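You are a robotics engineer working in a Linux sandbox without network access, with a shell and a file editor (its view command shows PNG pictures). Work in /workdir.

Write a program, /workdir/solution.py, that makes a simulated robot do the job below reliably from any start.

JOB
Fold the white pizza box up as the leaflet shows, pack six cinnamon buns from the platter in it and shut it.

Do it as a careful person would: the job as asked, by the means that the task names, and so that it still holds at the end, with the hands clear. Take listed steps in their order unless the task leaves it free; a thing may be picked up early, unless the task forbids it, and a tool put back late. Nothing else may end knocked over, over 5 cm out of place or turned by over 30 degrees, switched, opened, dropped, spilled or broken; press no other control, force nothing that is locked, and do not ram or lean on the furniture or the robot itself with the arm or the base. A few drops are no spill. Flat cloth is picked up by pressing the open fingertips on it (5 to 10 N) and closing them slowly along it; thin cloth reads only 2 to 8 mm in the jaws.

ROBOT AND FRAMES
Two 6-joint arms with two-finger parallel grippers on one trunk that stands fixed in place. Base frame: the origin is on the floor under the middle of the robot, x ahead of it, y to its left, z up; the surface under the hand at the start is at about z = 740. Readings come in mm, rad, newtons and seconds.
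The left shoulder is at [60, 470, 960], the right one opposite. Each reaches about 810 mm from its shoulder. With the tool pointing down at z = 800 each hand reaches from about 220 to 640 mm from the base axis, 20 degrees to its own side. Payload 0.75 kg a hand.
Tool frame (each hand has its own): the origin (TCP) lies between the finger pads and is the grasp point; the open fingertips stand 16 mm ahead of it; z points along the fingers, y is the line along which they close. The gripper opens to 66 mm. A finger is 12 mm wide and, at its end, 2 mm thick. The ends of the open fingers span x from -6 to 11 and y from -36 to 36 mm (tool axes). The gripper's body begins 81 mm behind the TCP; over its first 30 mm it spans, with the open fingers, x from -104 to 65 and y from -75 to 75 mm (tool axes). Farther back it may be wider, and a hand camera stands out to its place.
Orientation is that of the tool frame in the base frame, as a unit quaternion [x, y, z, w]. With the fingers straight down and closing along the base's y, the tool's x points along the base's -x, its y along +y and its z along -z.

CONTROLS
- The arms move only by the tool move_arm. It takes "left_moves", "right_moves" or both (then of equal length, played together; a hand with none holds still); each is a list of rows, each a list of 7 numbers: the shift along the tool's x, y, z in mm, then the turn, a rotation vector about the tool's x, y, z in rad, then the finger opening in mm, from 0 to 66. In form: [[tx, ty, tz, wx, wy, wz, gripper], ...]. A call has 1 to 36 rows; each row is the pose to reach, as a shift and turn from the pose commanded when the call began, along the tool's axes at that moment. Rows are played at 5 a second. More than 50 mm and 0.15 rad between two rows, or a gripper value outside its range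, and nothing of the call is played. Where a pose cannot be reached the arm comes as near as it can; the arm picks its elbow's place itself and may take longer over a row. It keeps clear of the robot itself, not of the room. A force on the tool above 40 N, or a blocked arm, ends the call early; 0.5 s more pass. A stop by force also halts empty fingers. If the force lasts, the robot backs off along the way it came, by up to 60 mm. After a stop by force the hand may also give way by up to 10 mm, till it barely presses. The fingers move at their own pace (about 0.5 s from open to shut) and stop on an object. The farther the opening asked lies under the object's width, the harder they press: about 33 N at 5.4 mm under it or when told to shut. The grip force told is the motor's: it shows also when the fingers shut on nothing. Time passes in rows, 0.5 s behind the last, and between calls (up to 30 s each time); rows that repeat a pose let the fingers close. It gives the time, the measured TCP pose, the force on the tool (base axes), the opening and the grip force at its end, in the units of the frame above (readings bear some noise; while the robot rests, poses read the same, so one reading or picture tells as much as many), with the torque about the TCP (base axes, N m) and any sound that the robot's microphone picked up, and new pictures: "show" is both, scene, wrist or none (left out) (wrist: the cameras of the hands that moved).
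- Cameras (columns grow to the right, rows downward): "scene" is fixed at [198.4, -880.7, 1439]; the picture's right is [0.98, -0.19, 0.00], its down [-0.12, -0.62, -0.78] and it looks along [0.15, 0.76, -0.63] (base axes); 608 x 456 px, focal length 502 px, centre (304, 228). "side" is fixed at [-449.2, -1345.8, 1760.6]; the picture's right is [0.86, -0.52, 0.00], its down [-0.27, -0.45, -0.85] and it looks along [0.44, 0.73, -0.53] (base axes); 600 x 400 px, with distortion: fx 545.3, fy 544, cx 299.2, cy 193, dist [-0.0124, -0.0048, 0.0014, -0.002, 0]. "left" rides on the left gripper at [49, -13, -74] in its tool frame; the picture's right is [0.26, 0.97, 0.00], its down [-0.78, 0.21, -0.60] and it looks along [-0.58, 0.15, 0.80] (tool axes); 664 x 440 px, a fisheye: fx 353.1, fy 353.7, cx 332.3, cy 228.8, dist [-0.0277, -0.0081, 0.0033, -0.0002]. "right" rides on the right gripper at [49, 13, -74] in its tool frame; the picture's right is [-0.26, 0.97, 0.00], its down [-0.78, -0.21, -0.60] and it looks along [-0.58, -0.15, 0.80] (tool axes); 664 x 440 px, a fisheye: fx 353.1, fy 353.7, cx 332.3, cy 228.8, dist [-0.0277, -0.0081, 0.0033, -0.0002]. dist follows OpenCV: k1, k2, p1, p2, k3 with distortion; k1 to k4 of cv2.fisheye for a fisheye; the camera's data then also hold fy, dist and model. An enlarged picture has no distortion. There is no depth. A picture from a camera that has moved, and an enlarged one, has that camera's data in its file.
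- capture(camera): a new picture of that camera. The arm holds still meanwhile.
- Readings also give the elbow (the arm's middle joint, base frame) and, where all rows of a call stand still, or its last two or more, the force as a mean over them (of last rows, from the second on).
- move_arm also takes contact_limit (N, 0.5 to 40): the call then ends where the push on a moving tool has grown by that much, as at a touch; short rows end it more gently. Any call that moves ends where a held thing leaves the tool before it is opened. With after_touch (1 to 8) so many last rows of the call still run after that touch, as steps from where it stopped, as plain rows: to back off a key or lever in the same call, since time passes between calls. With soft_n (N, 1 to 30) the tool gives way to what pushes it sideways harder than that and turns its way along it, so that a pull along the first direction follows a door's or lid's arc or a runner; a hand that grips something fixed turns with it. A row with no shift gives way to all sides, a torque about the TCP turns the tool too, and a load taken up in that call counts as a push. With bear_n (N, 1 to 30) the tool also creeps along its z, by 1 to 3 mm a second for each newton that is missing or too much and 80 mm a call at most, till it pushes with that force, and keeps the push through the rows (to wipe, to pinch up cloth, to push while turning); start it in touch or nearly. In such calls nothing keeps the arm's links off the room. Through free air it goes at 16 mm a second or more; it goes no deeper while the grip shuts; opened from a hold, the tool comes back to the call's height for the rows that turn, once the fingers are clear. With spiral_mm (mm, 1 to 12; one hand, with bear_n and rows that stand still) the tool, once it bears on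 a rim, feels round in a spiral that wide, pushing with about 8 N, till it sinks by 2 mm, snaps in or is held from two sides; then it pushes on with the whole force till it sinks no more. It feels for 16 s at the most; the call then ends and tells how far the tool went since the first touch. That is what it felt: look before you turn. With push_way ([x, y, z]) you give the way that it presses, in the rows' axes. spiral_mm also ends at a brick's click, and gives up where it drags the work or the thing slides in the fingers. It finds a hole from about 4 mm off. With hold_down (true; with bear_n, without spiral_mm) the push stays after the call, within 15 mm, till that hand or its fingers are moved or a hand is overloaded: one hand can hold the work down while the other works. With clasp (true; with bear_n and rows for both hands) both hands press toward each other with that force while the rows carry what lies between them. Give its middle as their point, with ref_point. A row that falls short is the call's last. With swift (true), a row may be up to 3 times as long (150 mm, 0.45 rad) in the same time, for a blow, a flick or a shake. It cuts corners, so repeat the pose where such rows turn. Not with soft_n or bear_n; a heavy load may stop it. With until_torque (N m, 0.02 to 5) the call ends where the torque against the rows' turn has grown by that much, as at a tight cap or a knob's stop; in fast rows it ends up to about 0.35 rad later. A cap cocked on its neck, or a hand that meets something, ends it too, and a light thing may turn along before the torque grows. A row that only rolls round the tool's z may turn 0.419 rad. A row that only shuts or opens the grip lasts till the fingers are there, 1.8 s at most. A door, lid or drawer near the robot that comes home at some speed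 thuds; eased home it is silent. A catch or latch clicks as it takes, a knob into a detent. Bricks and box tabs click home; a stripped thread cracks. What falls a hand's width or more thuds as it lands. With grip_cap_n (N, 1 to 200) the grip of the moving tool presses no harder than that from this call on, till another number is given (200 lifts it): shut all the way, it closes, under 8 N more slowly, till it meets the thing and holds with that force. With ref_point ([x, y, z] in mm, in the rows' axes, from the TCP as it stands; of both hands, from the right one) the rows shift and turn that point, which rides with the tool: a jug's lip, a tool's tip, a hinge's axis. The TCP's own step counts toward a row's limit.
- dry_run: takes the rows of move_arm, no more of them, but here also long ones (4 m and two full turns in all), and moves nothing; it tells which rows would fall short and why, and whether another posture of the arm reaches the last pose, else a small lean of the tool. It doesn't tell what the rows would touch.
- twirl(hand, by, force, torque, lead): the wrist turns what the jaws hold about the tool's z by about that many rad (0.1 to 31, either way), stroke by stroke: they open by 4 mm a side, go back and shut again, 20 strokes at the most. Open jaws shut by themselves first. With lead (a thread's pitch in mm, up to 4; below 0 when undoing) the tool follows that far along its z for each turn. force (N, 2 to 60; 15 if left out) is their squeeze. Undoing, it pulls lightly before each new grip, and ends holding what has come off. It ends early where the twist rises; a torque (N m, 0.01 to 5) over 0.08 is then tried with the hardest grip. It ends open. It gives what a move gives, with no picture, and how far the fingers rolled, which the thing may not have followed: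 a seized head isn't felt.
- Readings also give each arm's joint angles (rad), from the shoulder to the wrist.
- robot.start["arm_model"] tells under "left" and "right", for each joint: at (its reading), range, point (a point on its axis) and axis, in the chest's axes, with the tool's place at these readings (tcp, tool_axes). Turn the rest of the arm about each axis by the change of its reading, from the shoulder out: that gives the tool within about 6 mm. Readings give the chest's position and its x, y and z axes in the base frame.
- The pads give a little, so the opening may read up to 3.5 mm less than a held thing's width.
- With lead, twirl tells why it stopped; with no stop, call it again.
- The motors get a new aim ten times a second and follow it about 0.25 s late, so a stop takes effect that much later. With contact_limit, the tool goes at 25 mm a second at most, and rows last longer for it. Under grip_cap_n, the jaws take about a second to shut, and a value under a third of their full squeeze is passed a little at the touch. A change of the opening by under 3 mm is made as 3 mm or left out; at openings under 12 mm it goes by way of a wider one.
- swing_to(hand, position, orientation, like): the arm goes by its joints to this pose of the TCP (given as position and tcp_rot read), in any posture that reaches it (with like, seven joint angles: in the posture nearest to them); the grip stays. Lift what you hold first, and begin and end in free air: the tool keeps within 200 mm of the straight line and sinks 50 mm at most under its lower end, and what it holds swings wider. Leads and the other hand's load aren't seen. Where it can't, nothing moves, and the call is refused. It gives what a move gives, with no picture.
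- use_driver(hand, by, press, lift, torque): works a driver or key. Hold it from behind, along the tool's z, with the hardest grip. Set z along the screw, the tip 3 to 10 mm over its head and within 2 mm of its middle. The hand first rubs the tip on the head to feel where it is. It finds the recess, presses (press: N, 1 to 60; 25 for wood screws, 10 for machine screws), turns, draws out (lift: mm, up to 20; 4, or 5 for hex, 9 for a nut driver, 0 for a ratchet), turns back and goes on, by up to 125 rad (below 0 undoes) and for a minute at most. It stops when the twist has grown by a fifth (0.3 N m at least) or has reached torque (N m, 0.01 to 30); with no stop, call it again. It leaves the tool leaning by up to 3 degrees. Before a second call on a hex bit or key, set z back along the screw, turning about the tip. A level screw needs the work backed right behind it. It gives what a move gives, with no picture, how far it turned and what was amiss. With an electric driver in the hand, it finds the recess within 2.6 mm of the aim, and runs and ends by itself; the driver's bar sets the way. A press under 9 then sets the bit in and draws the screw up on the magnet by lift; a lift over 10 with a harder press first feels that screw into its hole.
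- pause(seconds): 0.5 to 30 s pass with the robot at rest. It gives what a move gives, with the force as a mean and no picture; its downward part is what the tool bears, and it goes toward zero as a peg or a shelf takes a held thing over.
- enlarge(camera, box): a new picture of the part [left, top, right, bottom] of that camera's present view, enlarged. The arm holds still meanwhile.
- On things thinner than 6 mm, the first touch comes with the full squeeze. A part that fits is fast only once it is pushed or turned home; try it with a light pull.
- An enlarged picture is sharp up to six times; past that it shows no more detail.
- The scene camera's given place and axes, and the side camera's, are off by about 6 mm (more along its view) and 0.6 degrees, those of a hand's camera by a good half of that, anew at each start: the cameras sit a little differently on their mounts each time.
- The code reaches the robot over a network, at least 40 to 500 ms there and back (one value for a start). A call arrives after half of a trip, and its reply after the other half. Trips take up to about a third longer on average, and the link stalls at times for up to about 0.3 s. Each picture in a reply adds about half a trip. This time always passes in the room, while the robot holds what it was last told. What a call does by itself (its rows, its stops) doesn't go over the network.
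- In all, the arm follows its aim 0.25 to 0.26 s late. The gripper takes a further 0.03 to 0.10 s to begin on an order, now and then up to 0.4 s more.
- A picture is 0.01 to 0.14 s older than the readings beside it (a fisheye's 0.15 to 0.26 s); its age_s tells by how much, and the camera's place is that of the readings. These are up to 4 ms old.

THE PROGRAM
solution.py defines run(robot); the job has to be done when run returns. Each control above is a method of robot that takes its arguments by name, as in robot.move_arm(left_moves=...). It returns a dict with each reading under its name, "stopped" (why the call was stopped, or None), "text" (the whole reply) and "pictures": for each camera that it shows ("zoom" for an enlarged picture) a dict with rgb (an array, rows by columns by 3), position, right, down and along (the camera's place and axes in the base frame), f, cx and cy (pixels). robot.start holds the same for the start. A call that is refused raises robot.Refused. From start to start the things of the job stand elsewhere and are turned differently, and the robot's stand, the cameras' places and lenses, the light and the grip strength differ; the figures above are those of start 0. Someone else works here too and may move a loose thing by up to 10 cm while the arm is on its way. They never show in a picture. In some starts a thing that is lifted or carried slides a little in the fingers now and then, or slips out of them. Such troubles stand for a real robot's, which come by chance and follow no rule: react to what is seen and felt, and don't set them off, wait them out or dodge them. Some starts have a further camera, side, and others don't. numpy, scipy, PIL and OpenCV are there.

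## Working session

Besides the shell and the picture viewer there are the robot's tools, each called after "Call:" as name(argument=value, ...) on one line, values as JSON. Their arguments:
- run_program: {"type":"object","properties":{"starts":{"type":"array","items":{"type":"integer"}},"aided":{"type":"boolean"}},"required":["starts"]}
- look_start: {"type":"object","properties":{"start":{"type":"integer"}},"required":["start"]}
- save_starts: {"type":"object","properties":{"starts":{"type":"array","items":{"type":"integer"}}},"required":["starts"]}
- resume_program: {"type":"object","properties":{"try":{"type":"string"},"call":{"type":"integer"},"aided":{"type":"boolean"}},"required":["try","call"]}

Start 0 reads:
t: 0.0
left_position: [311.9, 167.4, 1071.9]
left_tcp_rot: [0.001, 1.0, 0.008, -0.007]
left_force: [0.1, -0.2, 0.3]
left_torque: [-0.01, 0.0, -0.01]
left_finger_gap: 65.9
left_grasp_force: 0.0
left_joint angles: [0.876, 0.133, 0.0, 1.365, 0.002, 1.665, 0.873]
left_elbow: [123.1, 394.1, 1250.0]
right_position: [281.8, -61.4, 1072.2]
right_tcp_rot: [-0.004, 1.0, -0.01, -0.005]
right_force: [-1.2, -0.7, 0.2]
right_torque: [0.0, -0.01, 0.02]
right_finger_gap: 65.9
right_grasp_force: 0.1
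right_joint angles: [1.073, 0.417, 0.0, 0.946, 0.002, 1.801, 1.066]
right_elbow: [143.8, -314.9, 1210.1]
chest position: [-0.1, 0.0, 960.0]
chest axes: [[1.0, 0.0, 0.0], [0.0, 1.0, 0.0], [0.0, 0.0, 1.0]]
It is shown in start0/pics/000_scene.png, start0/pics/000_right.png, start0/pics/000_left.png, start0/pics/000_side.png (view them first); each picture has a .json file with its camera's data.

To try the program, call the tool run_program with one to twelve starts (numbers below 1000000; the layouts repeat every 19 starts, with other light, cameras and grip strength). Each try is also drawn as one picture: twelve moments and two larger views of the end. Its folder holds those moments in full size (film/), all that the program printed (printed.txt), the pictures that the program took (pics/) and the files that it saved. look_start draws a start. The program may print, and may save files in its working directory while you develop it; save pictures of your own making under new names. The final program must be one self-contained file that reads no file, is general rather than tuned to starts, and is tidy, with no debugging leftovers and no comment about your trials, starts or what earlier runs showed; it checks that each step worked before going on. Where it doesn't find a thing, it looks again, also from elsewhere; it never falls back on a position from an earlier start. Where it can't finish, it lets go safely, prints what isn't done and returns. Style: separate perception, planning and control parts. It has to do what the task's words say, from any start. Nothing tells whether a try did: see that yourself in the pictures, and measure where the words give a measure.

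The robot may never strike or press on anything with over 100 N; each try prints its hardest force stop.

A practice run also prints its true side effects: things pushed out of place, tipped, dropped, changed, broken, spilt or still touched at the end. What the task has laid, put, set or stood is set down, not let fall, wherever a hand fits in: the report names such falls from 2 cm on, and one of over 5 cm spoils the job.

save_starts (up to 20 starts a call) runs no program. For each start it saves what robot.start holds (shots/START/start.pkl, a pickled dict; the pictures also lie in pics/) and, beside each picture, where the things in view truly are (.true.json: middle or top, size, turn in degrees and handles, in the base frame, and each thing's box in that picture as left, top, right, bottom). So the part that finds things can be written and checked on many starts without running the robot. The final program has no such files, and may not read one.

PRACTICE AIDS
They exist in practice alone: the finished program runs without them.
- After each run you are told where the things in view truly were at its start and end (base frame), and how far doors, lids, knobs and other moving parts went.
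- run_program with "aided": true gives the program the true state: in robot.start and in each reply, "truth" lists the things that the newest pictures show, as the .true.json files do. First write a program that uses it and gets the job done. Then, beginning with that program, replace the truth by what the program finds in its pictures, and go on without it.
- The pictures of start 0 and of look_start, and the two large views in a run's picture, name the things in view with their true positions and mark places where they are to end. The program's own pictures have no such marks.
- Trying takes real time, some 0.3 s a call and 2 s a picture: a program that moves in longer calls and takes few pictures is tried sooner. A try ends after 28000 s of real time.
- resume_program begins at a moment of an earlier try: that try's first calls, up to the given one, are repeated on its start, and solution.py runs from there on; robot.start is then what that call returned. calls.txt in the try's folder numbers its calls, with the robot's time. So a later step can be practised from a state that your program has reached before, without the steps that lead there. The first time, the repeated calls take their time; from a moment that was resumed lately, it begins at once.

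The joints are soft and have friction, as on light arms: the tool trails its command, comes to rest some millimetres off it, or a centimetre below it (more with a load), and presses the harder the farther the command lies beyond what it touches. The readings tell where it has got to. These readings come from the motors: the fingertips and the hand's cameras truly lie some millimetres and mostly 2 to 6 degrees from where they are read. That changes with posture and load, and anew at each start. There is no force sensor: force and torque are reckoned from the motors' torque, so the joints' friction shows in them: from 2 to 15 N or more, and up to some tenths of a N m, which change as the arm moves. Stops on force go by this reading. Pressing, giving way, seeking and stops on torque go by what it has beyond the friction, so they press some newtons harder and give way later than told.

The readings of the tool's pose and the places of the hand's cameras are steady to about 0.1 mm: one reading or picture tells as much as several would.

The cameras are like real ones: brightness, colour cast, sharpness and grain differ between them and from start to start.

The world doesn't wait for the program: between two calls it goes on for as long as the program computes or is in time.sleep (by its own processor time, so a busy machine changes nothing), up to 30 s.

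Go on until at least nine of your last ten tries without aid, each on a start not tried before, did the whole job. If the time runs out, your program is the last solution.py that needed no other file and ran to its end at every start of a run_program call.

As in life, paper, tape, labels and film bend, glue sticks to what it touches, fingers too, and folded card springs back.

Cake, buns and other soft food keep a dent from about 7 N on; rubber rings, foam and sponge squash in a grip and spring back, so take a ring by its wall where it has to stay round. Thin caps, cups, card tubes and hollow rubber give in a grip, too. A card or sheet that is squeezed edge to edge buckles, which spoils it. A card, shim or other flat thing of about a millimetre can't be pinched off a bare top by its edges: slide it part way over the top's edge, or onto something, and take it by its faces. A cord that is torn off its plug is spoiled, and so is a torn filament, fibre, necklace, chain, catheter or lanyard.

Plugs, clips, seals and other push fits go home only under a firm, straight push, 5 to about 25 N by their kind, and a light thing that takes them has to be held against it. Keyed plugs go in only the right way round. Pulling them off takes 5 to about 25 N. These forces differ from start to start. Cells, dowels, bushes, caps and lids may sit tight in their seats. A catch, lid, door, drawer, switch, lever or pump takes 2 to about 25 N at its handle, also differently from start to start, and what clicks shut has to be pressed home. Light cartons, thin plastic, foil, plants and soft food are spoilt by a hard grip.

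```bash
cd /workdir; ls -laR . | head -50; cat start0/pics/*.json; nproc; free -g; python3 -V
```

```text
.:
total 16
drwxr-xr-x  4 agent agent 4096 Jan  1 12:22 .
drwxr-xr-x 22 root  root  4096 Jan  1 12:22 ..
drwxr-xr-x  2 agent agent 4096 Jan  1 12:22 pics
drwxr-xr-x  3 agent agent 4096 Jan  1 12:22 start0

./pics:
total 8
drwxr-xr-x 2 agent agent 4096 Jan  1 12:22 .
drwxr-xr-x 4 agent agent 4096 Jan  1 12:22 ..

./start0:
total 12
drwxr-xr-x 3 agent agent 4096 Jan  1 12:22 .
drwxr-xr-x 4 agent agent 4096 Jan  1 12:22 ..
drwxr-xr-x 2 agent agent 4096 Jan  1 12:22 pics

./start0/pics:
total 1528
drwxr-xr-x 2 agent agent   4096 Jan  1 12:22 .
drwxr-xr-x 3 agent agent   4096 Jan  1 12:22 ..
-rw-r--r-- 1 agent agent    273 Jan  1  1970 000_left.json
-rw-r--r-- 1 agent agent 397858 Jan  1  1970 000_left.png
-rw-r--r-- 1 agent agent    274 Jan  1  1970 000_right.json
-rw-r--r-- 1 agent agent 398471 Jan  1  1970 000_right.png
-rw-r--r-- 1 agent agent    196 Jan  1  1970 000_scene.json
-rw-r--r-- 1 agent agent 374574 Jan  1  1970 000_scene.png
-rw-r--r-- 1 agent agent    278 Jan  1  1970 000_side.json
-rw-r--r-- 1 agent agent 356886 Jan  1  1970 000_side.png
{"position": [264.0, 153.2, 1147.9], "right": [-0.2544, 0.9669, 0.0171], "down": [0.7844, 0.196, 0.5884], "along": [0.5657, 0.1631, -0.8083], "f": 353.1, "cx": 332.3, "cy": 228.8, "fy": 353.7, "dist": [-0.0277, -0.0081, 0.0033, -0.0002], "model": "fisheye", "age_s": 0.242}{"position": [233.9, -46.9, 1145.8], "right": [0.2486, 0.9684, -0.0236], "down": [0.7845, -0.187, 0.5914], "along": [0.5682, -0.1656, -0.806], "f": 353.1, "cx": 332.3, "cy": 228.8, "fy": 353.7, "dist": [-0.0277, -0.0081, 0.0033, -0.0002], "model": "fisheye", "age_s": 0.173}{"position": [198.4, -880.7, 1439.0], "right": [0.9814, -0.1919, 0.0], "down": [-0.1206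, -0.6166, -0.778], "along": [0.1493, 0.7636, -0.6282], "f": 501.9, "cx": 304.0, "cy": 228.0, "age_s": 0.064}{"position": [-449.2, -1345.8, 1760.6], "right": [0.8558, -0.5173, 0.0], "down": [-0.2733, -0.4521, -0.8491], "along": [0.4392, 0.7267, -0.5283], "f": 545.3, "cx": 299.2, "cy": 193.0, "fy": 544.0, "dist": [-0.0124, -0.0048, 0.0014, -0.002, 0], "model": "radial", "age_s": 0.064}2
               total        used        free      shared  buff/cache   available
Mem:               3           0           3           0           0           3
Swap:              0           0           0
Python 3.13.15
```

View /workdir/start0/pics/000_scene.png

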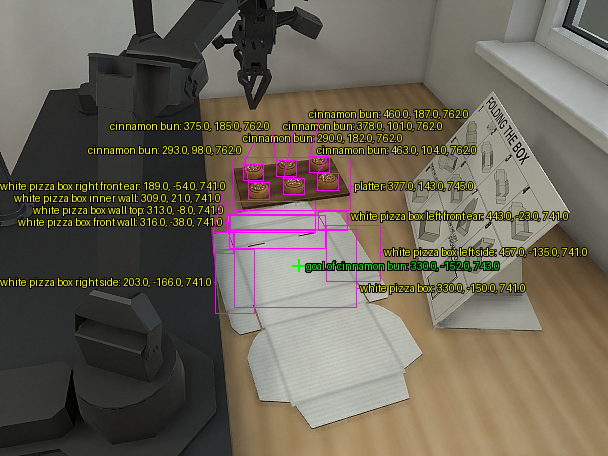

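View /workdir/start0/pics/000_right.png

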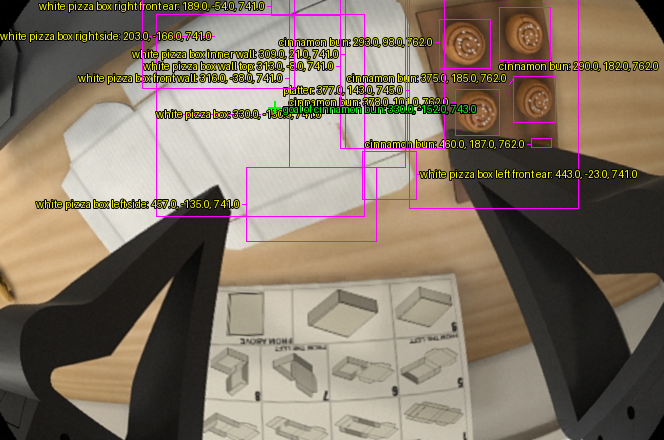

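View /workdir/start0/pics/000_left.png

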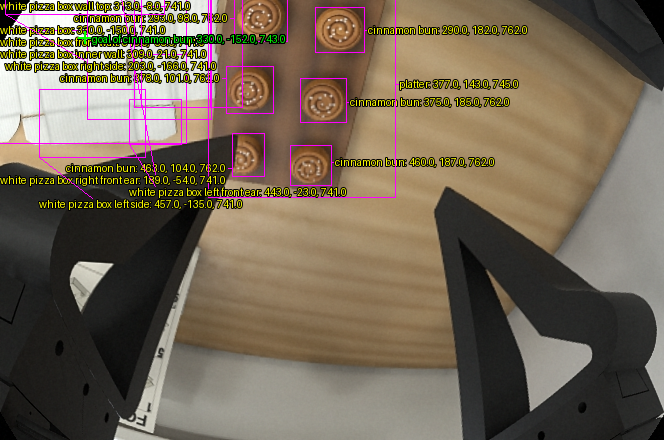

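View /workdir/start0/pics/000_side.png

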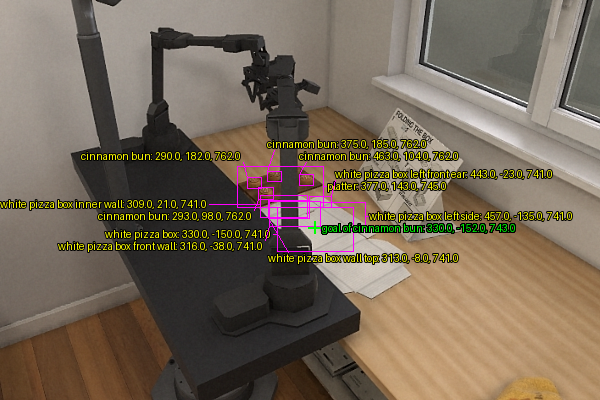

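Call:
save_starts(starts=[0,1,2,3,4,5,6,7,8,9,10,11,12,13,14,15,16,17,18])

```text
shots/0: start.pkl, pics/000_scene.true.json, pics/000_right.true.json, pics/000_left.true.json, pics/000_side.true.json
shots/1: start.pkl, pics/000_scene.true.json, pics/000_right.true.json, pics/000_left.true.json, pics/000_side.true.json
shots/2: start.pkl, pics/000_scene.true.json, pics/000_right.true.json, pics/000_left.true.json, pics/000_side.true.json
shots/3: start.pkl, pics/000_scene.true.json, pics/000_right.true.json, pics/000_left.true.json, pics/000_side.true.json
shots/4: start.pkl, pics/000_scene.true.json, pics/000_right.true.json, pics/000_left.true.json, pics/000_side.true.json
shots/5: start.pkl, pics/000_scene.true.json, pics/000_right.true.json, pics/000_left.true.json, pics/000_side.true.json
shots/6: start.pkl, pics/000_scene.true.json, pics/000_right.true.json, pics/000_left.true.json, pics/000_side.true.json
shots/7: start.pkl, pics/000_scene.true.json, pics/000_right.true.json, pics/000_left.true.json, pics/000_side.true.json
shots/8: start.pkl, pics/000_scene.true.json, pics/000_right.true.json, pics/000_left.true.json, pics/000_side.true.json
shots/9: start.pkl, pics/000_scene.true.json, pics/000_right.true.json, pics/000_left.true.json, pics/000_side.true.json
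shots/10: start.pkl, pics/000_scene.true.json, pics/000_right.true.json, pics/000_left.true.json, pics/000_side.true.json
shots/11: start.pkl, pics/000_scene.true.json, pics/000_right.true.json, pics/000_left.true.json, pics/000_side.true.json
shots/12: start.pkl, pics/000_scene.true.json, pics/000_right.true.json, pics/000_left.true.json, pics/000_side.true.json
shots/13: start.pkl, pics/000_scene.true.json, pics/000_right.true.json, pics/000_left.true.json, pics/000_side.true.json
shots/14: start.pkl, pics/000_scene.true.json, pics/000_right.true.json, pics/000_left.true.json, pics/000_side.true.json
shots/15: start.pkl, pics/000_scene.true.json, pics/000_right.true.json, pics/000_left.true.json, pics/000_side.true.json
shots/16: start.pkl, pics/000_scene.true.json, pics/000_right.true.json, pics/000_left.true.json, pics/000_side.true.json
shots/17: start.pkl, pics/000_scene.true.json, pics/000_right.true.json, pics/000_left.true.json, pics/000_side.true.json
shots/18: start.pkl, pics/000_scene.true.json, pics/000_right.true.json, pics/000_left.true.json, pics/000_side.true.json
```

```bash
cd /workdir; ls shots/0 shots/0/pics; cat shots/0/pics/000_scene.true.json; python3 -c "
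import pickle
d=pickle.load(open('shots/0/start.pkl','rb'))
for k,v in d.items():
    if k=='pictures': print(k,{c:{a:(b if a!='rgb' else b.shape) for a,b in p.items()} for c,p in v.items()})
    else: print(k,v)
"; pip list 2>/dev/null
```

```text
shots/0:
pics
start.pkl

shots/0/pics:
000_left.json
000_left.png
000_left.true.json
000_right.json
000_right.png
000_right.true.json
000_scene.json
000_scene.png
000_scene.true.json
000_side.json
000_side.png
000_side.true.json
{"time_s": 0.0, "things": [{"name": "white pizza box", "centre": [330.0, -150.0, 741.0], "size": [203.0, 173.0, 3.0], "yaw": -173.0, "tilt": 0, "foot_top_z": [740.0, 743.0], "box": [234, 229, 356, 307]}, {"name": "cinnamon bun", "centre": [463.0, 104.0, 762.0], "size": [50.0, 49.0, 24.0], "yaw": 67.0, "tilt": 0, "foot_top_z": [750.0, 774.0], "box": [317, 173, 338, 190]}, {"name": "white pizza box inside", "top": [330.0, -152.0, 743.0], "size": [176.0, 136.0], "yaw": -173.0}, {"name": "cinnamon bun", "centre": [293.0, 98.0, 762.0], "size": [50.0, 49.0, 24.0], "yaw": 159.0, "tilt": 0, "foot_top_z": [750.0, 774.0], "box": [248, 182, 269, 199]}, {"name": "cinnamon bun", "centre": [290.0, 182.0, 762.0], "size": [50.0, 49.0, 24.0], "yaw": 92.0, "tilt": 0, "foot_top_z": [750.0, 774.0], "box": [243, 164, 263, 180]}, {"name": "cinnamon bun", "centre": [378.0, 101.0, 762.0], "size": [50.0, 49.0, 24.0], "yaw": -67.0, "tilt": 0, "foot_top_z": [750.0, 774.0], "box": [283, 178, 304, 194]}, {"name": "cinnamon bun", "centre": [375.0, 185.0, 762.0], "size": [50.0, 49.0, 24.0], "yaw": -134.0, "tilt": 0, "foot_top_z": [750.0, 774.0], "box": [276, 160, 296, 176]}, {"name": "cinnamon bun", "centre": [460.0, 187.0, 762.0], "size": [50.0, 49.0, 24.0], "yaw": 0.0, "tilt": 0, "foot_top_z": [750.0, 774.0], "box": [309, 156, 329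, 172]}, {"name": "platter", "centre": [377.0, 143.0, 745.0], "size": [170.0, 260.0, 10.0], "yaw": -88.0, "tilt": 0, "foot_top_z": [740.0, 750.0], "box": [233, 157, 350, 210]}, {"name": "white pizza box front wall", "centre": [316.0, -38.0, 741.0], "moves": "turns", "axis": [0.99, 0.12, 0.0], "pivot": [320.0, -64.0, 741.0], "now": -0.0, "shut_open": [90.0, 0.0], "box": [229, 215, 325, 248]}, {"name": "white pizza box wall top", "centre": [313.0, -8.0, 741.0], "moves": "turns", "axis": [0.99, 0.12, 0.0], "pivot": [313.0, -12.0, 741.0], "now": -0.0, "shut_open": [90.0, 0.0], "box": [230, 214, 315, 232]}, {"name": "white pizza box inner wall", "centre": [309.0, 21.0, 741.0], "handles": [[307.0, 39.0, 741.0]], "moves": "turns", "axis": [0.99, 0.12, 0.0], "pivot": [312.0, -5.0, 741.0], "now": -0.0, "shut_open": [90.0, 0.0], "box": [227, 201, 315, 230]}, {"name": "white pizza box right front ear", "centre": [189.0, -54.0, 741.0], "handles": [[191.0, -31.0, 741.0]], "moves": "turns", "axis": [0.99, 0.12, 0.0], "pivot": [192.0, -84.0, 741.0], "now": -0.0, "shut_open": [90.0, 0.0], "box": [213, 232, 233, 253]}, {"name": "white pizza box right side", "centre": [203.0, -166.0, 741.0], "moves": "turns", "axis": [-0.12, 0.99, 0.0], "pivot": [229.0, -163.0, 741.0], "now": 0.0, "shut_open": [90.0, 0.0], "box": [215, 249, 254, 313]}, {"name": "white pizza box left front ear", "centre": [443.0, -23.0, 741.0], "handles": [[430.0, -2.0, 741.0]], "moves": "turns", "axis": [0.99, 0.12, 0.0], "pivot": [448.0, -52.0, 741.0], "now": -0.0, "shut_open": [90.0, 0.0], "box": [318, 211, 347, 230]}, {"name": "white pizza box left side", "centre": [457.0, -135.0, 741.0], "moves": "turns", "axis": [0.12, -0.99, 0.0], "pivot": [431.0, -138.0, 741.0], "now": 0.0, "shut_open": [90.0, 0.0], "box": [326, 225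, 380, 281]}]}stopped None
text t: 0.0
left_position: [311.9, 167.4, 1071.9]
left_tcp_rot: [0.001, 1.0, 0.008, -0.007]
left_force: [0.1, -0.2, 0.3]
left_torque: [-0.01, 0.0, -0.01]
left_finger_gap: 65.9
left_grasp_force: 0.0
left_joint angles: [0.876, 0.133, 0.0, 1.365, 0.002, 1.665, 0.873]
left_elbow: [123.1, 394.1, 1250.0]
right_position: [281.8, -61.4, 1072.2]
right_tcp_rot: [-0.004, 1.0, -0.01, -0.005]
right_force: [-1.2, -0.7, 0.2]
right_torque: [0.0, -0.01, 0.02]
right_finger_gap: 65.9
right_grasp_force: 0.1
right_joint angles: [1.073, 0.417, 0.0, 0.946, 0.002, 1.801, 1.066]
right_elbow: [143.8, -314.9, 1210.1]
chest position: [-0.1, 0.0, 960.0]
chest axes: [[1.0, 0.0, 0.0], [0.0, 1.0, 0.0], [0.0, 0.0, 1.0]]
t 0.0
left_position [311.9, 167.4, 1071.9]
left_tcp_rot [0.001, 1.0, 0.008, -0.007]
left_force [0.1, -0.2, 0.3]
left_torque [-0.01, 0.0, -0.01]
left_finger_gap 65.9
left_grasp_force 0.0
left_joint angles [0.876, 0.133, 0.0, 1.365, 0.002, 1.665, 0.873]
left_elbow [123.1, 394.1, 1250.0]
right_position [281.8, -61.4, 1072.2]
right_tcp_rot [-0.004, 1.0, -0.01, -0.005]
right_force [-1.2, -0.7, 0.2]
right_torque [0.0, -0.01, 0.02]
right_finger_gap 65.9
right_grasp_force 0.1
right_joint angles [1.073, 0.417, 0.0, 0.946, 0.002, 1.801, 1.066]
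right_elbow [143.8, -314.9, 1210.1]
chest position [-0.1, 0.0, 960.0]
chest axes [[1.0, 0.0, 0.0], [0.0, 1.0, 0.0], [0.0, 0.0, 1.0]]
pictures {'scene': {'position': array([ 198.4, -880.7, 1439. ]), 'right': array([ 0.9814, -0.1919,  0.    ]), 'down': array([-0.1206, -0.6166, -0.778 ]), 'along': array([ 0.1493,  0.7636, -0.6282]), 'f': 501.9, 'cx': 304.0, 'cy': 228.0, 'age_s': 0.064, 'rgb': (456, 608, 3)}, 'right': {'position': array([ 233.9,  -46.9, 1145.8]), 'right': array([ 0.2486,  0.9684, -0.0236]), 'down': array([ 0.7845, -0.187 ,  0.5914]), 'along': array([ 0.5682, -0.1656, -0.806 ]), 'f': 353.1, 'cx': 332.3, 'cy': 228.8, 'fy': 353.7, 'dist': array([-0.0277, -0.0081,  0.0033, -0.0002]), 'model': 'fisheye', 'age_s': 0.173, 'rgb': (440, 664, 3)}, 'left': {'position': array([ 264. ,  153.2, 1147.9]), 'right': array([-0.2544,  0.9669,  0.0171]), 'down': array([0.7844, 0.196 , 0.5884]), 'along': array([ 0.5657,  0.1631, -0.8083]), 'f': 353.1, 'cx': 332.3, 'cy': 228.8, 'fy': 353.7, 'dist': array([-0.0277, -0.0081,  0.0033, -0.0002]), 'model': 'fisheye', 'age_s': 0.242, 'rgb': (440, 664, 3)}, 'side': {'position': array([ -449.2, -1345.8,  1760.6]), 'right': array([ 0.8558, -0.5173,  0.    ]), 'down': array([-0.2733, -0.4521, -0.8491]), 'along': array([ 0.4392,  0.7267, -0.5283]), 'f': 545.3, 'cx': 299.2, 'cy': 193.0, 'fy': 544.0, 'dist': array([-0.0124, -0.0048,  0.0014, -0.002 ,  0.    ]), 'model': 'radial', 'age_s': 0.064, 'rgb': (400, 600, 3)}}
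arm_model {'left': {'at': [0.87616, 0.1323, 0.0, 1.36415, 0.00105, 1.66574, 0.87301], 'range': [[-3.05433, 3.05433], [-1.81514, 1.22173], [0.0, 0.0], [0.03491, 3.10669], [-3.05433, 3.05433], [-1.8326, 2.19911], [-3.05433, 3.05433]], 'point': [[60.0, 470.0, -48.0], [60.0, 470.0, 0.0], [60.0, 470.0, 0.0], [123.1, 394.3, 289.5], [250.8, 241.0, 304.4], [314.6, 164.4, 311.8], [313.1, 166.0, 207.1]], 'axis': [[0.0, 0.0, -1.0], [0.7683, 0.6401, 0.0], [0.0, 0.0, 0.0], [0.7683, 0.6401, 0.0], [-0.6384, 0.7661, -0.0743], [0.7683, 0.6401, -0.001], [0.014, -0.0152, 0.9998]], 'slides': [False, False, False, False, False, False, False], 'tcp': [311.9, 167.5, 112.1], 'tool_axes': [[-0.9999, 0.0023, 0.0132], [0.0025, 0.9999, 0.0151], [-0.0132, 0.0152, -0.9998]]}, 'right': {'at': [1.07373, 0.41731, 0.0, 0.94597, 0.00105, 1.80135, 1.0664], 'range': [[-3.05433, 3.05433], [-1.81514, 1.22173], [0.0, 0.0], [0.03491, 3.10669], [-3.05433, 3.05433], [-1.8326, 2.19911], [-3.05433, 3.05433]], 'point': [[60.0, -470.0, -48.1], [60.0, -470.0, 0.0], [60.0, -470.0, 0.0], [143.9, -315.3, 250.1], [237.3, -143.3, 291.3], [283.9, -57.3, 311.9], [282.7, -59.3, 207.2]], 'axis': [[0.0, 0.0, 1.0], [-0.879, 0.4769, 0.0], [0.0, 0.0, 0.0], [-0.879, 0.4769, 0.0], [0.4667, 0.8601, 0.206], [-0.8791, 0.4767, 0.001], [-0.0119, -0.0198, -0.9997]], 'slides': [False, False, False, False, False, False, False], 'tcp': [281.7, -61.2, 112.2], 'tool_axes': [[-0.9999, -0.0066, 0.0112], [-0.0068, 0.9998, -0.0197], [-0.0111, -0.0197, -0.9997]]}}
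```

```bash
cd /workdir; python3 -c "
import pickle,json,numpy as np
from PIL import Image
ims=[]
for s in range(19):
    d=pickle.load(open(f'shots/{s}/start.pkl','rb'))
    T=json.load(open(f'shots/{s}/pics/000_scene.true.json'))['things']
    b=[t for t in T if t['name']=='white pizza box'][0]
    p=[t for t in T if t['name']=='platter'][0]
    n=len([t for t in T if t['name']=='cinnamon bun'])
    bs=[t for t in T if t['name']=='cinnamon bun'][0]
    print(s,b['centre'],b['size'],b['yaw'],'|',p['centre'],p['size'],p['yaw'],n,bs['size'],list(d['pictures']),d['pictures']['scene']['position'],d['pictures']['scene']['f'],d['pictures']['scene']['rgb'].shape,d['chest position'],d['arm_model']['left']['point'][1], set(t['name'] for t in T)-set(['white pizza box','platter','cinnamon bun','white pizza box inside','white pizza box front wall','white pizza box wall top','white pizza box inner wall','white pizza box right front ear','white pizza box right side','white pizza box left front ear','white pizza box left side']))
    ims.append(Image.fromarray(d['pictures']['scene']['rgb']).resize((608,456)))
for k in range(0,19,6):
    M=Image.new('RGB',(608*3,456*2))
    for i,im in enumerate(ims[k:k+6]): M.paste(im,((i%3)*608,(i//3)*456))
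    M.save(f'/tmp/m{k}.png')
"
```

```text
0 [330.0, -150.0, 741.0] [203.0, 173.0, 3.0] -173.0 | [377.0, 143.0, 745.0] [170.0, 260.0, 10.0] -88.0 6 [50.0, 49.0, 24.0] ['scene', 'right', 'left', 'side'] [ 198.4 -880.7 1439. ] 501.9 (456, 608, 3) [-0.1, 0.0, 960.0] [60.0, 470.0, 0.0] set()
1 [468.0, -180.0, 741.0] [203.0, 173.0, 3.0] 175.0 | [445.0, 148.0, 745.0] [170.0, 260.0, 10.0] -89.0 6 [50.0, 49.0, 24.0] ['scene', 'right', 'left', 'side'] [ 130.5 -838.2 1426.9] 477.5 (456, 608, 3) [0.2, 0.0, 960.1] [60.0, 470.0, 0.0] {'white pizza box right back ear', 'white pizza box back wall'}
2 [433.0, -127.0, 741.0] [203.0, 173.0, 3.0] 178.0 | [464.0, 193.0, 745.0] [170.0, 260.0, 10.0] -101.0 6 [50.0, 49.0, 24.0] ['scene', 'right', 'left', 'side'] [ 242.8 -840.  1353. ] 465.8 (456, 608, 3) [-0.0, -0.1, 959.9] [60.0, 470.0, 0.0] {'white pizza box right back ear', 'white pizza box back wall'}
3 [350.0, -173.0, 741.0] [203.0, 173.0, 3.0] 168.0 | [355.0, 146.0, 745.0] [170.0, 260.0, 10.0] -86.0 6 [50.0, 49.0, 24.0] ['scene', 'right', 'left', 'side'] [ 160.4 -785.6 1469.6] 503.9 (456, 608, 3) [-0.0, 0.1, 959.9] [60.0, 470.0, 0.0] {'white pizza box back wall'}
4 [439.0, -230.0, 741.0] [203.0, 173.0, 3.0] 171.0 | [430.0, 95.0, 745.0] [170.0, 260.0, 10.0] -100.0 6 [50.0, 49.0, 24.0] ['scene', 'right', 'left', 'side'] [  17.2 -917.2 1337.2] 575.0 (456, 608, 3) [0.1, -0.1, 960.0] [60.0, 470.0, 0.0] {'white pizza box right back ear', 'white pizza box back wall'}
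5 [394.0, -260.0, 741.0] [203.0, 173.0, 3.0] 158.0 | [346.0, 98.0, 745.0] [170.0, 260.0, 10.0] -86.0 6 [50.0, 49.0, 24.0] ['scene', 'right', 'left', 'side'] [ -20.1  383.3 1530.3] 590.2 (456, 608, 3) [0.0, -0.0, 959.8] [60.0, 470.0, 0.0] {'white pizza box right back ear', 'white pizza box back wall'}
6 [343.0, -222.0, 741.0] [203.0, 173.0, 3.0] -175.0 | [342.0, 147.0, 745.0] [170.0, 260.0, 10.0] -87.0 6 [50.0, 49.0, 24.0] ['scene', 'right', 'left', 'side'] [-116.6  440.4 1474.3] 626.4 (456, 608, 3) [-0.1, -0.0, 960.1] [60.0, 470.0, 0.0] set()
7 [452.0, -199.0, 741.0] [203.0, 173.0, 3.0] -175.0 | [405.0, 100.0, 745.0] [170.0, 260.0, 10.0] -90.0 6 [50.0, 49.0, 24.0] ['scene', 'right', 'left', 'side'] [ 243.7 -943.1 1395.4] 500.0 (456, 608, 3) [0.0, -0.0, 960.1] [60.0, 470.0, 0.0] {'white pizza box right back ear', 'white pizza box back wall'}
8 [447.0, -191.0, 741.0] [203.0, 173.0, 3.0] 173.0 | [476.0, 100.0, 745.0] [170.0, 260.0, 10.0] -102.0 6 [50.0, 49.0, 24.0] ['scene', 'right', 'left', 'side'] [ 719.4  463.2 1539.3] 537.6 (456, 608, 3) [-0.0, -0.1, 960.1] [60.0, 470.0, 0.0] {'white pizza box right back ear', 'white pizza box back wall'}
9 [333.0, -170.0, 741.0] [203.0, 173.0, 3.0] -171.0 | [336.0, 148.0, 745.0] [170.0, 260.0, 10.0] -90.0 6 [50.0, 49.0, 24.0] ['scene', 'right', 'left', 'side'] [-137.   326.8 1527. ] 626.4 (456, 608, 3) [0.0, -0.1, 960.0] [60.0, 470.0, 0.0] {'white pizza box back wall', 'white pizza box left back ear'}
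10 [454.0, -242.0, 741.0] [203.0, 173.0, 3.0] -172.0 | [405.0, 100.0, 745.0] [170.0, 260.0, 10.0] -90.0 6 [50.0, 49.0, 24.0] ['scene', 'right', 'left', 'side'] [ 113.2 -779.5 1614.2] 490.8 (456, 608, 3) [-0.1, -0.1, 960.0] [60.0, 470.0, 0.0] {'white pizza box right back ear'}
11 [358.0, -183.0, 741.0] [203.0, 173.0, 3.0] -164.0 | [352.0, 142.0, 745.0] [170.0, 260.0, 10.0] -89.0 6 [50.0, 49.0, 24.0] ['scene', 'right', 'left', 'side'] [ -57.9  276.6 1634.8] 481.8 (456, 608, 3) [0.1, 0.1, 959.9] [60.0, 470.0, 0.0] set()
12 [437.0, -230.0, 741.0] [203.0, 173.0, 3.0] -178.0 | [470.0, 92.0, 745.0] [170.0, 260.0, 10.0] -82.0 6 [50.0, 49.0, 24.0] ['scene', 'right', 'left', 'side'] [ 205.8 -827.4 1506.6] 441.7 (456, 608, 3) [-0.0, 0.1, 959.9] [60.0, 470.0, 0.0] {'white pizza box right back ear', 'white pizza box back wall'}
13 [374.0, -222.0, 741.0] [203.0, 173.0, 3.0] -180.0 | [370.0, 146.0, 745.0] [170.0, 260.0, 10.0] -94.0 6 [50.0, 49.0, 24.0] ['scene', 'right', 'left', 'side'] [ 125.1 -775.8 1562.9] 476.4 (456, 608, 3) [0.1, 0.0, 960.0] [60.0, 470.0, 0.0] {'white pizza box right back ear'}
14 [373.0, -169.0, 741.0] [203.0, 173.0, 3.0] 176.0 | [335.0, 141.0, 745.0] [170.0, 260.0, 10.0] -74.0 6 [50.0, 49.0, 24.0] ['scene', 'right', 'left', 'side'] [ 759.8 -637.7 1532.3] 451.6 (456, 608, 3) [0.0, -0.1, 960.0] [60.0, 470.0, 0.0] {'white pizza box right back ear', 'white pizza box back wall'}
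15 [472.0, -254.0, 741.0] [203.0, 173.0, 3.0] 180.0 | [466.0, 94.0, 745.0] [170.0, 260.0, 10.0] -81.0 6 [50.0, 49.0, 24.0] ['scene', 'right', 'left', 'side'] [  63.2 -807.6 1493.1] 589.6 (456, 608, 3) [-0.2, -0.1, 960.0] [60.0, 470.0, 0.0] {'white pizza box right back ear'}
16 [428.0, -155.0, 741.0] [203.0, 173.0, 3.0] -165.0 | [461.0, 146.0, 745.0] [170.0, 260.0, 10.0] -94.0 6 [50.0, 49.0, 24.0] ['scene', 'right', 'left', 'side'] [  26.2 -771.  1468.5] 550.6 (456, 608, 3) [-0.1, 0.1, 960.0] [60.0, 470.0, 0.0] {'white pizza box right back ear'}
17 [399.0, -274.0, 741.0] [203.0, 173.0, 3.0] 145.0 | [405.0, 100.0, 745.0] [170.0, 260.0, 10.0] -90.0 6 [50.0, 49.0, 24.0] ['scene', 'right', 'left', 'side'] [ 237.6 -920.4 1444.4] 491.8 (456, 608, 3) [-0.0, 0.1, 959.9] [60.0, 470.0, 0.0] {'white pizza box right back ear', 'white pizza box back wall'}
18 [512.0, -260.0, 741.0] [203.0, 173.0, 3.0] 170.0 | [454.0, 93.0, 745.0] [170.0, 260.0, 10.0] -88.0 6 [50.0, 49.0, 24.0] ['scene', 'right', 'left', 'side'] [ 156.2 -989.6 1346.3] 502.0 (456, 608, 3) [-0.1, -0.3, 959.8] [60.0, 470.0, 0.0] {'white pizza box right back ear', 'white pizza box back wall'}
```

View /tmp/m0.png

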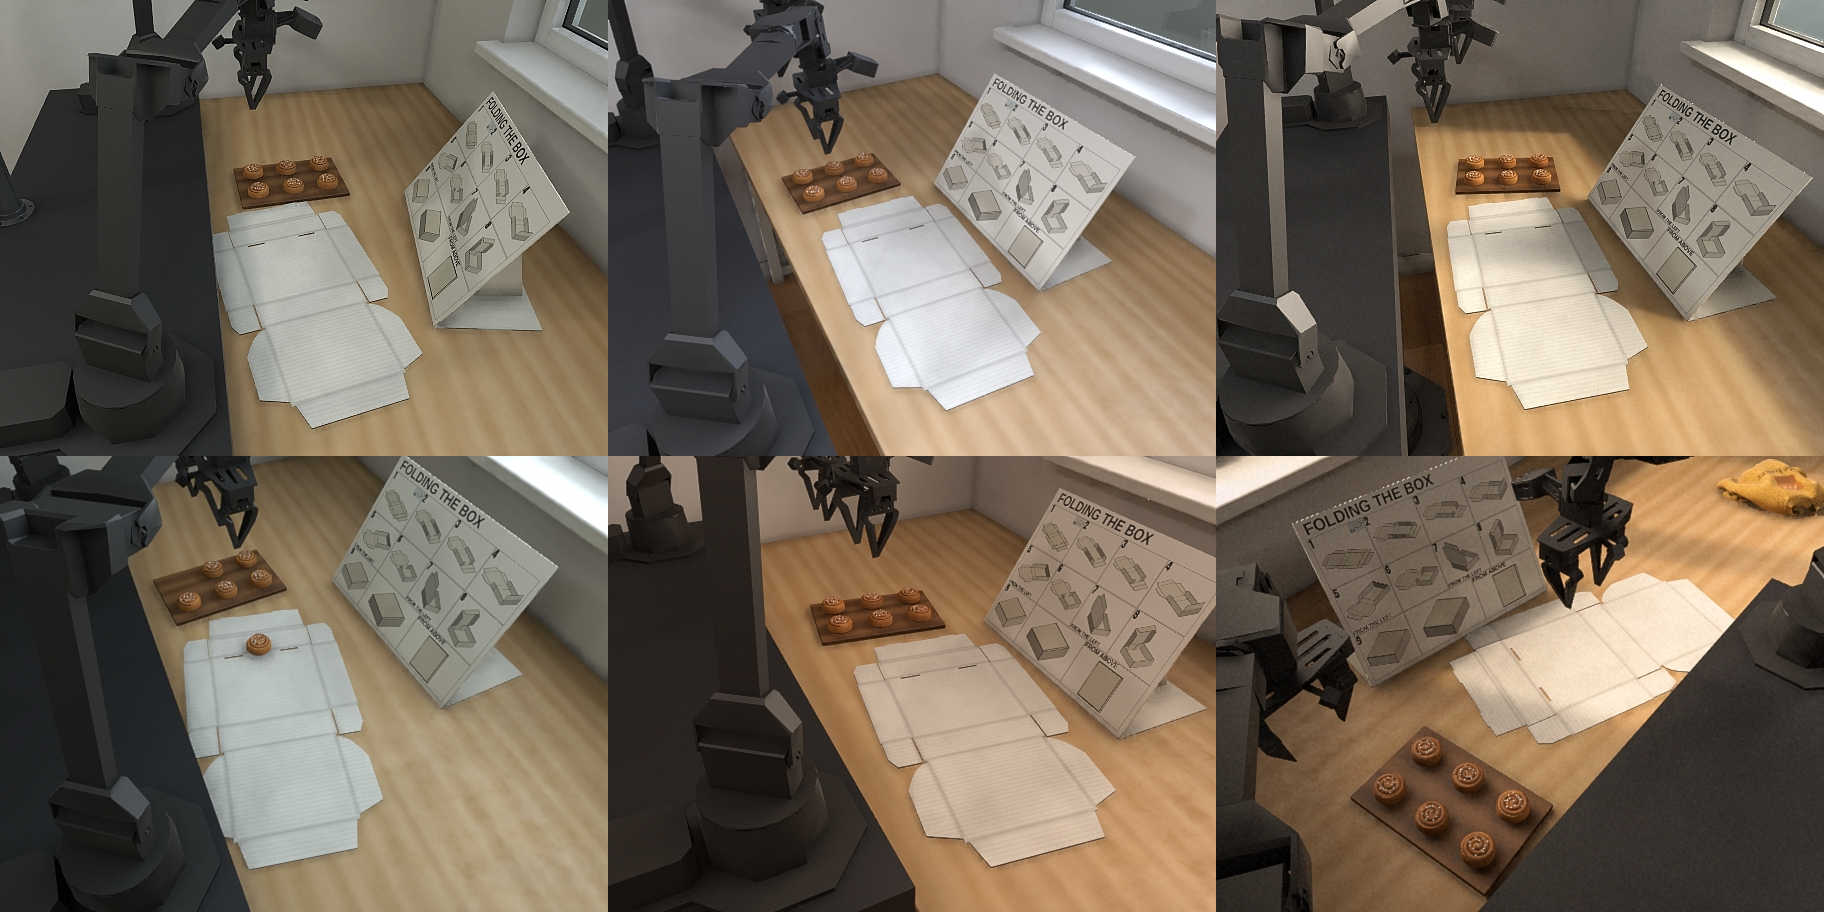

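View /tmp/m6.png

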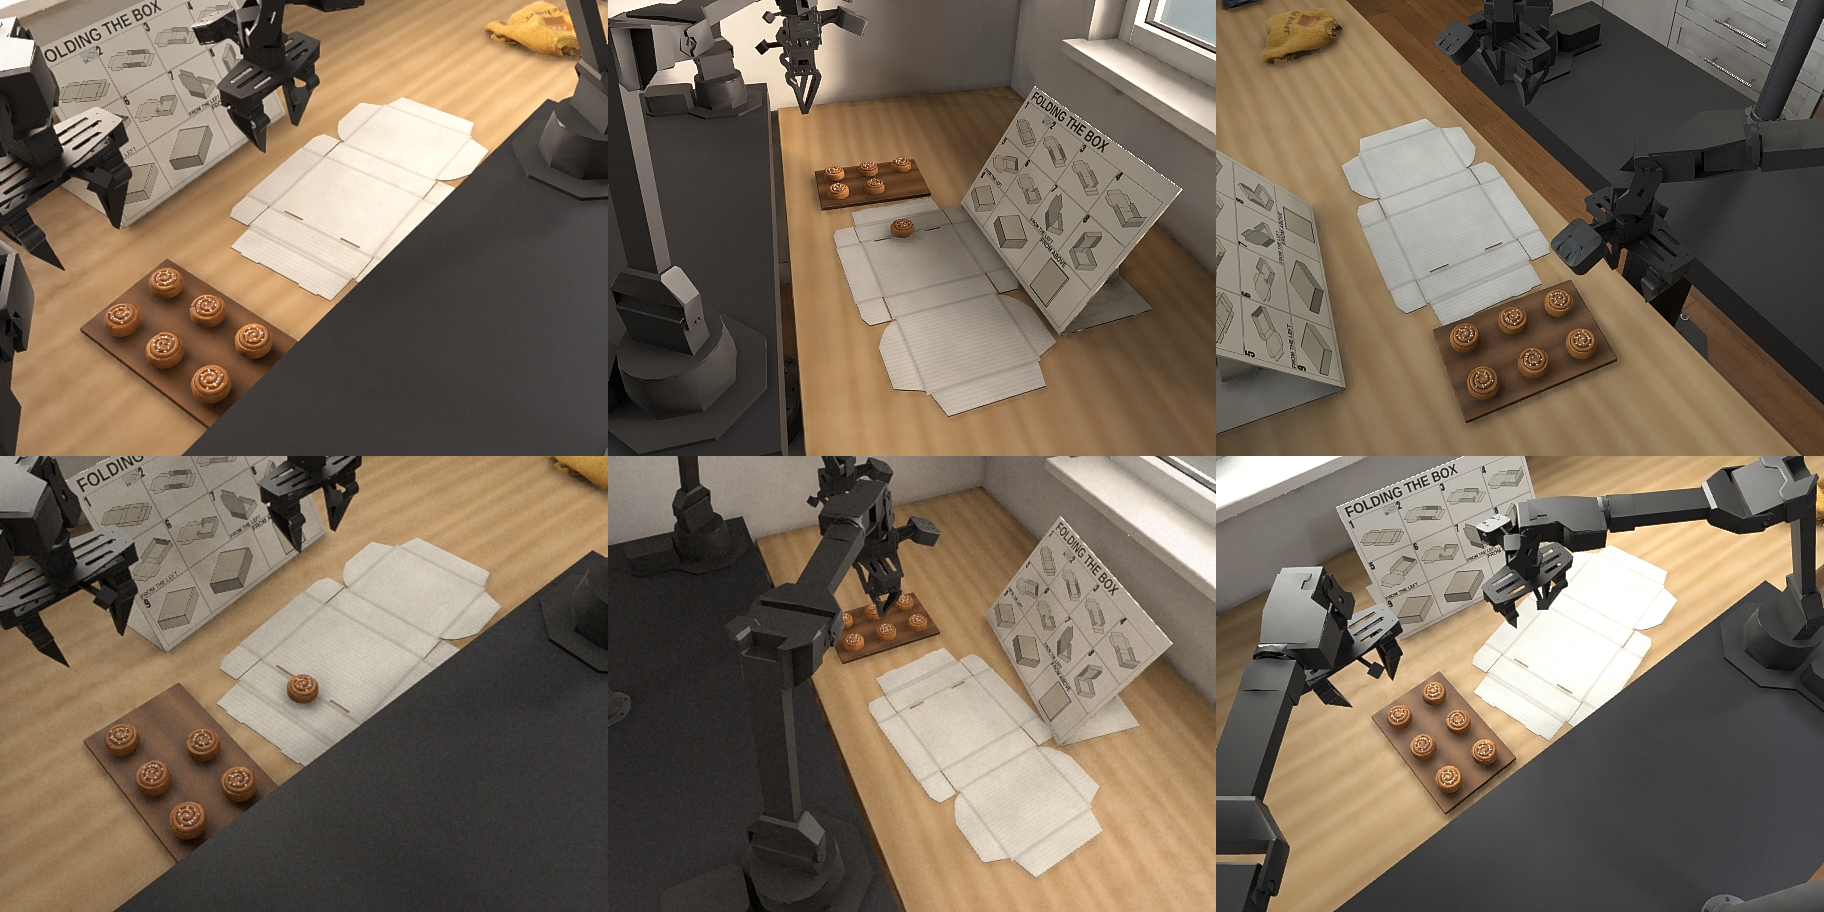

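View /tmp/m12.png

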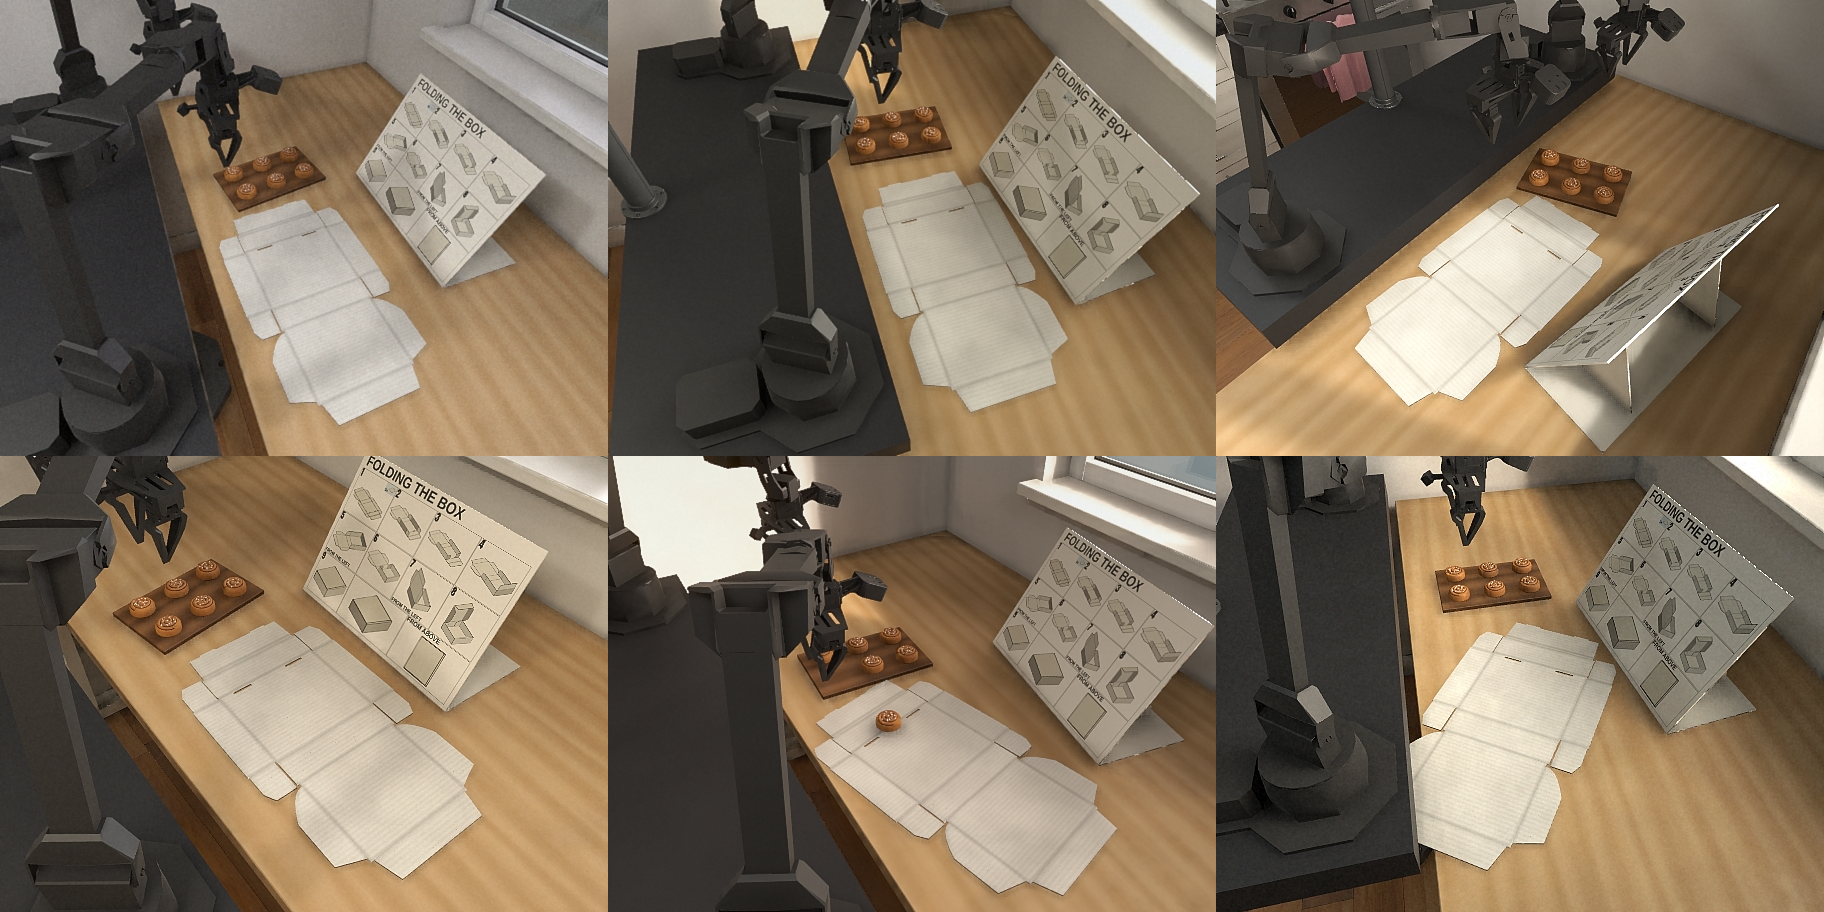

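```bash
cd /workdir; cat > solution.py <<'EOF'
import os, json, numpy as np
def run(robot):
    print(os.getcwd(), os.listdir('.'))
    print([a for a in dir(robot) if not a.startswith('_')])
    print(json.dumps(robot.start.get('truth')))
    for box in ([40,10,330,230],[60,50,170,140],[140,20,250,110],[220,0,330,90],[80,110,190,200],[160,80,270,170],[240,50,350,140],[100,150,220,240],[200,110,320,200],[230,110,540,340]):
        r=robot.enlarge(camera='scene',box=box)
        print(r['text'], {k:(v if k!='rgb' else v.shape) for k,v in r['pictures']['zoom'].items()})
EOF
```

```text
(no output)
```

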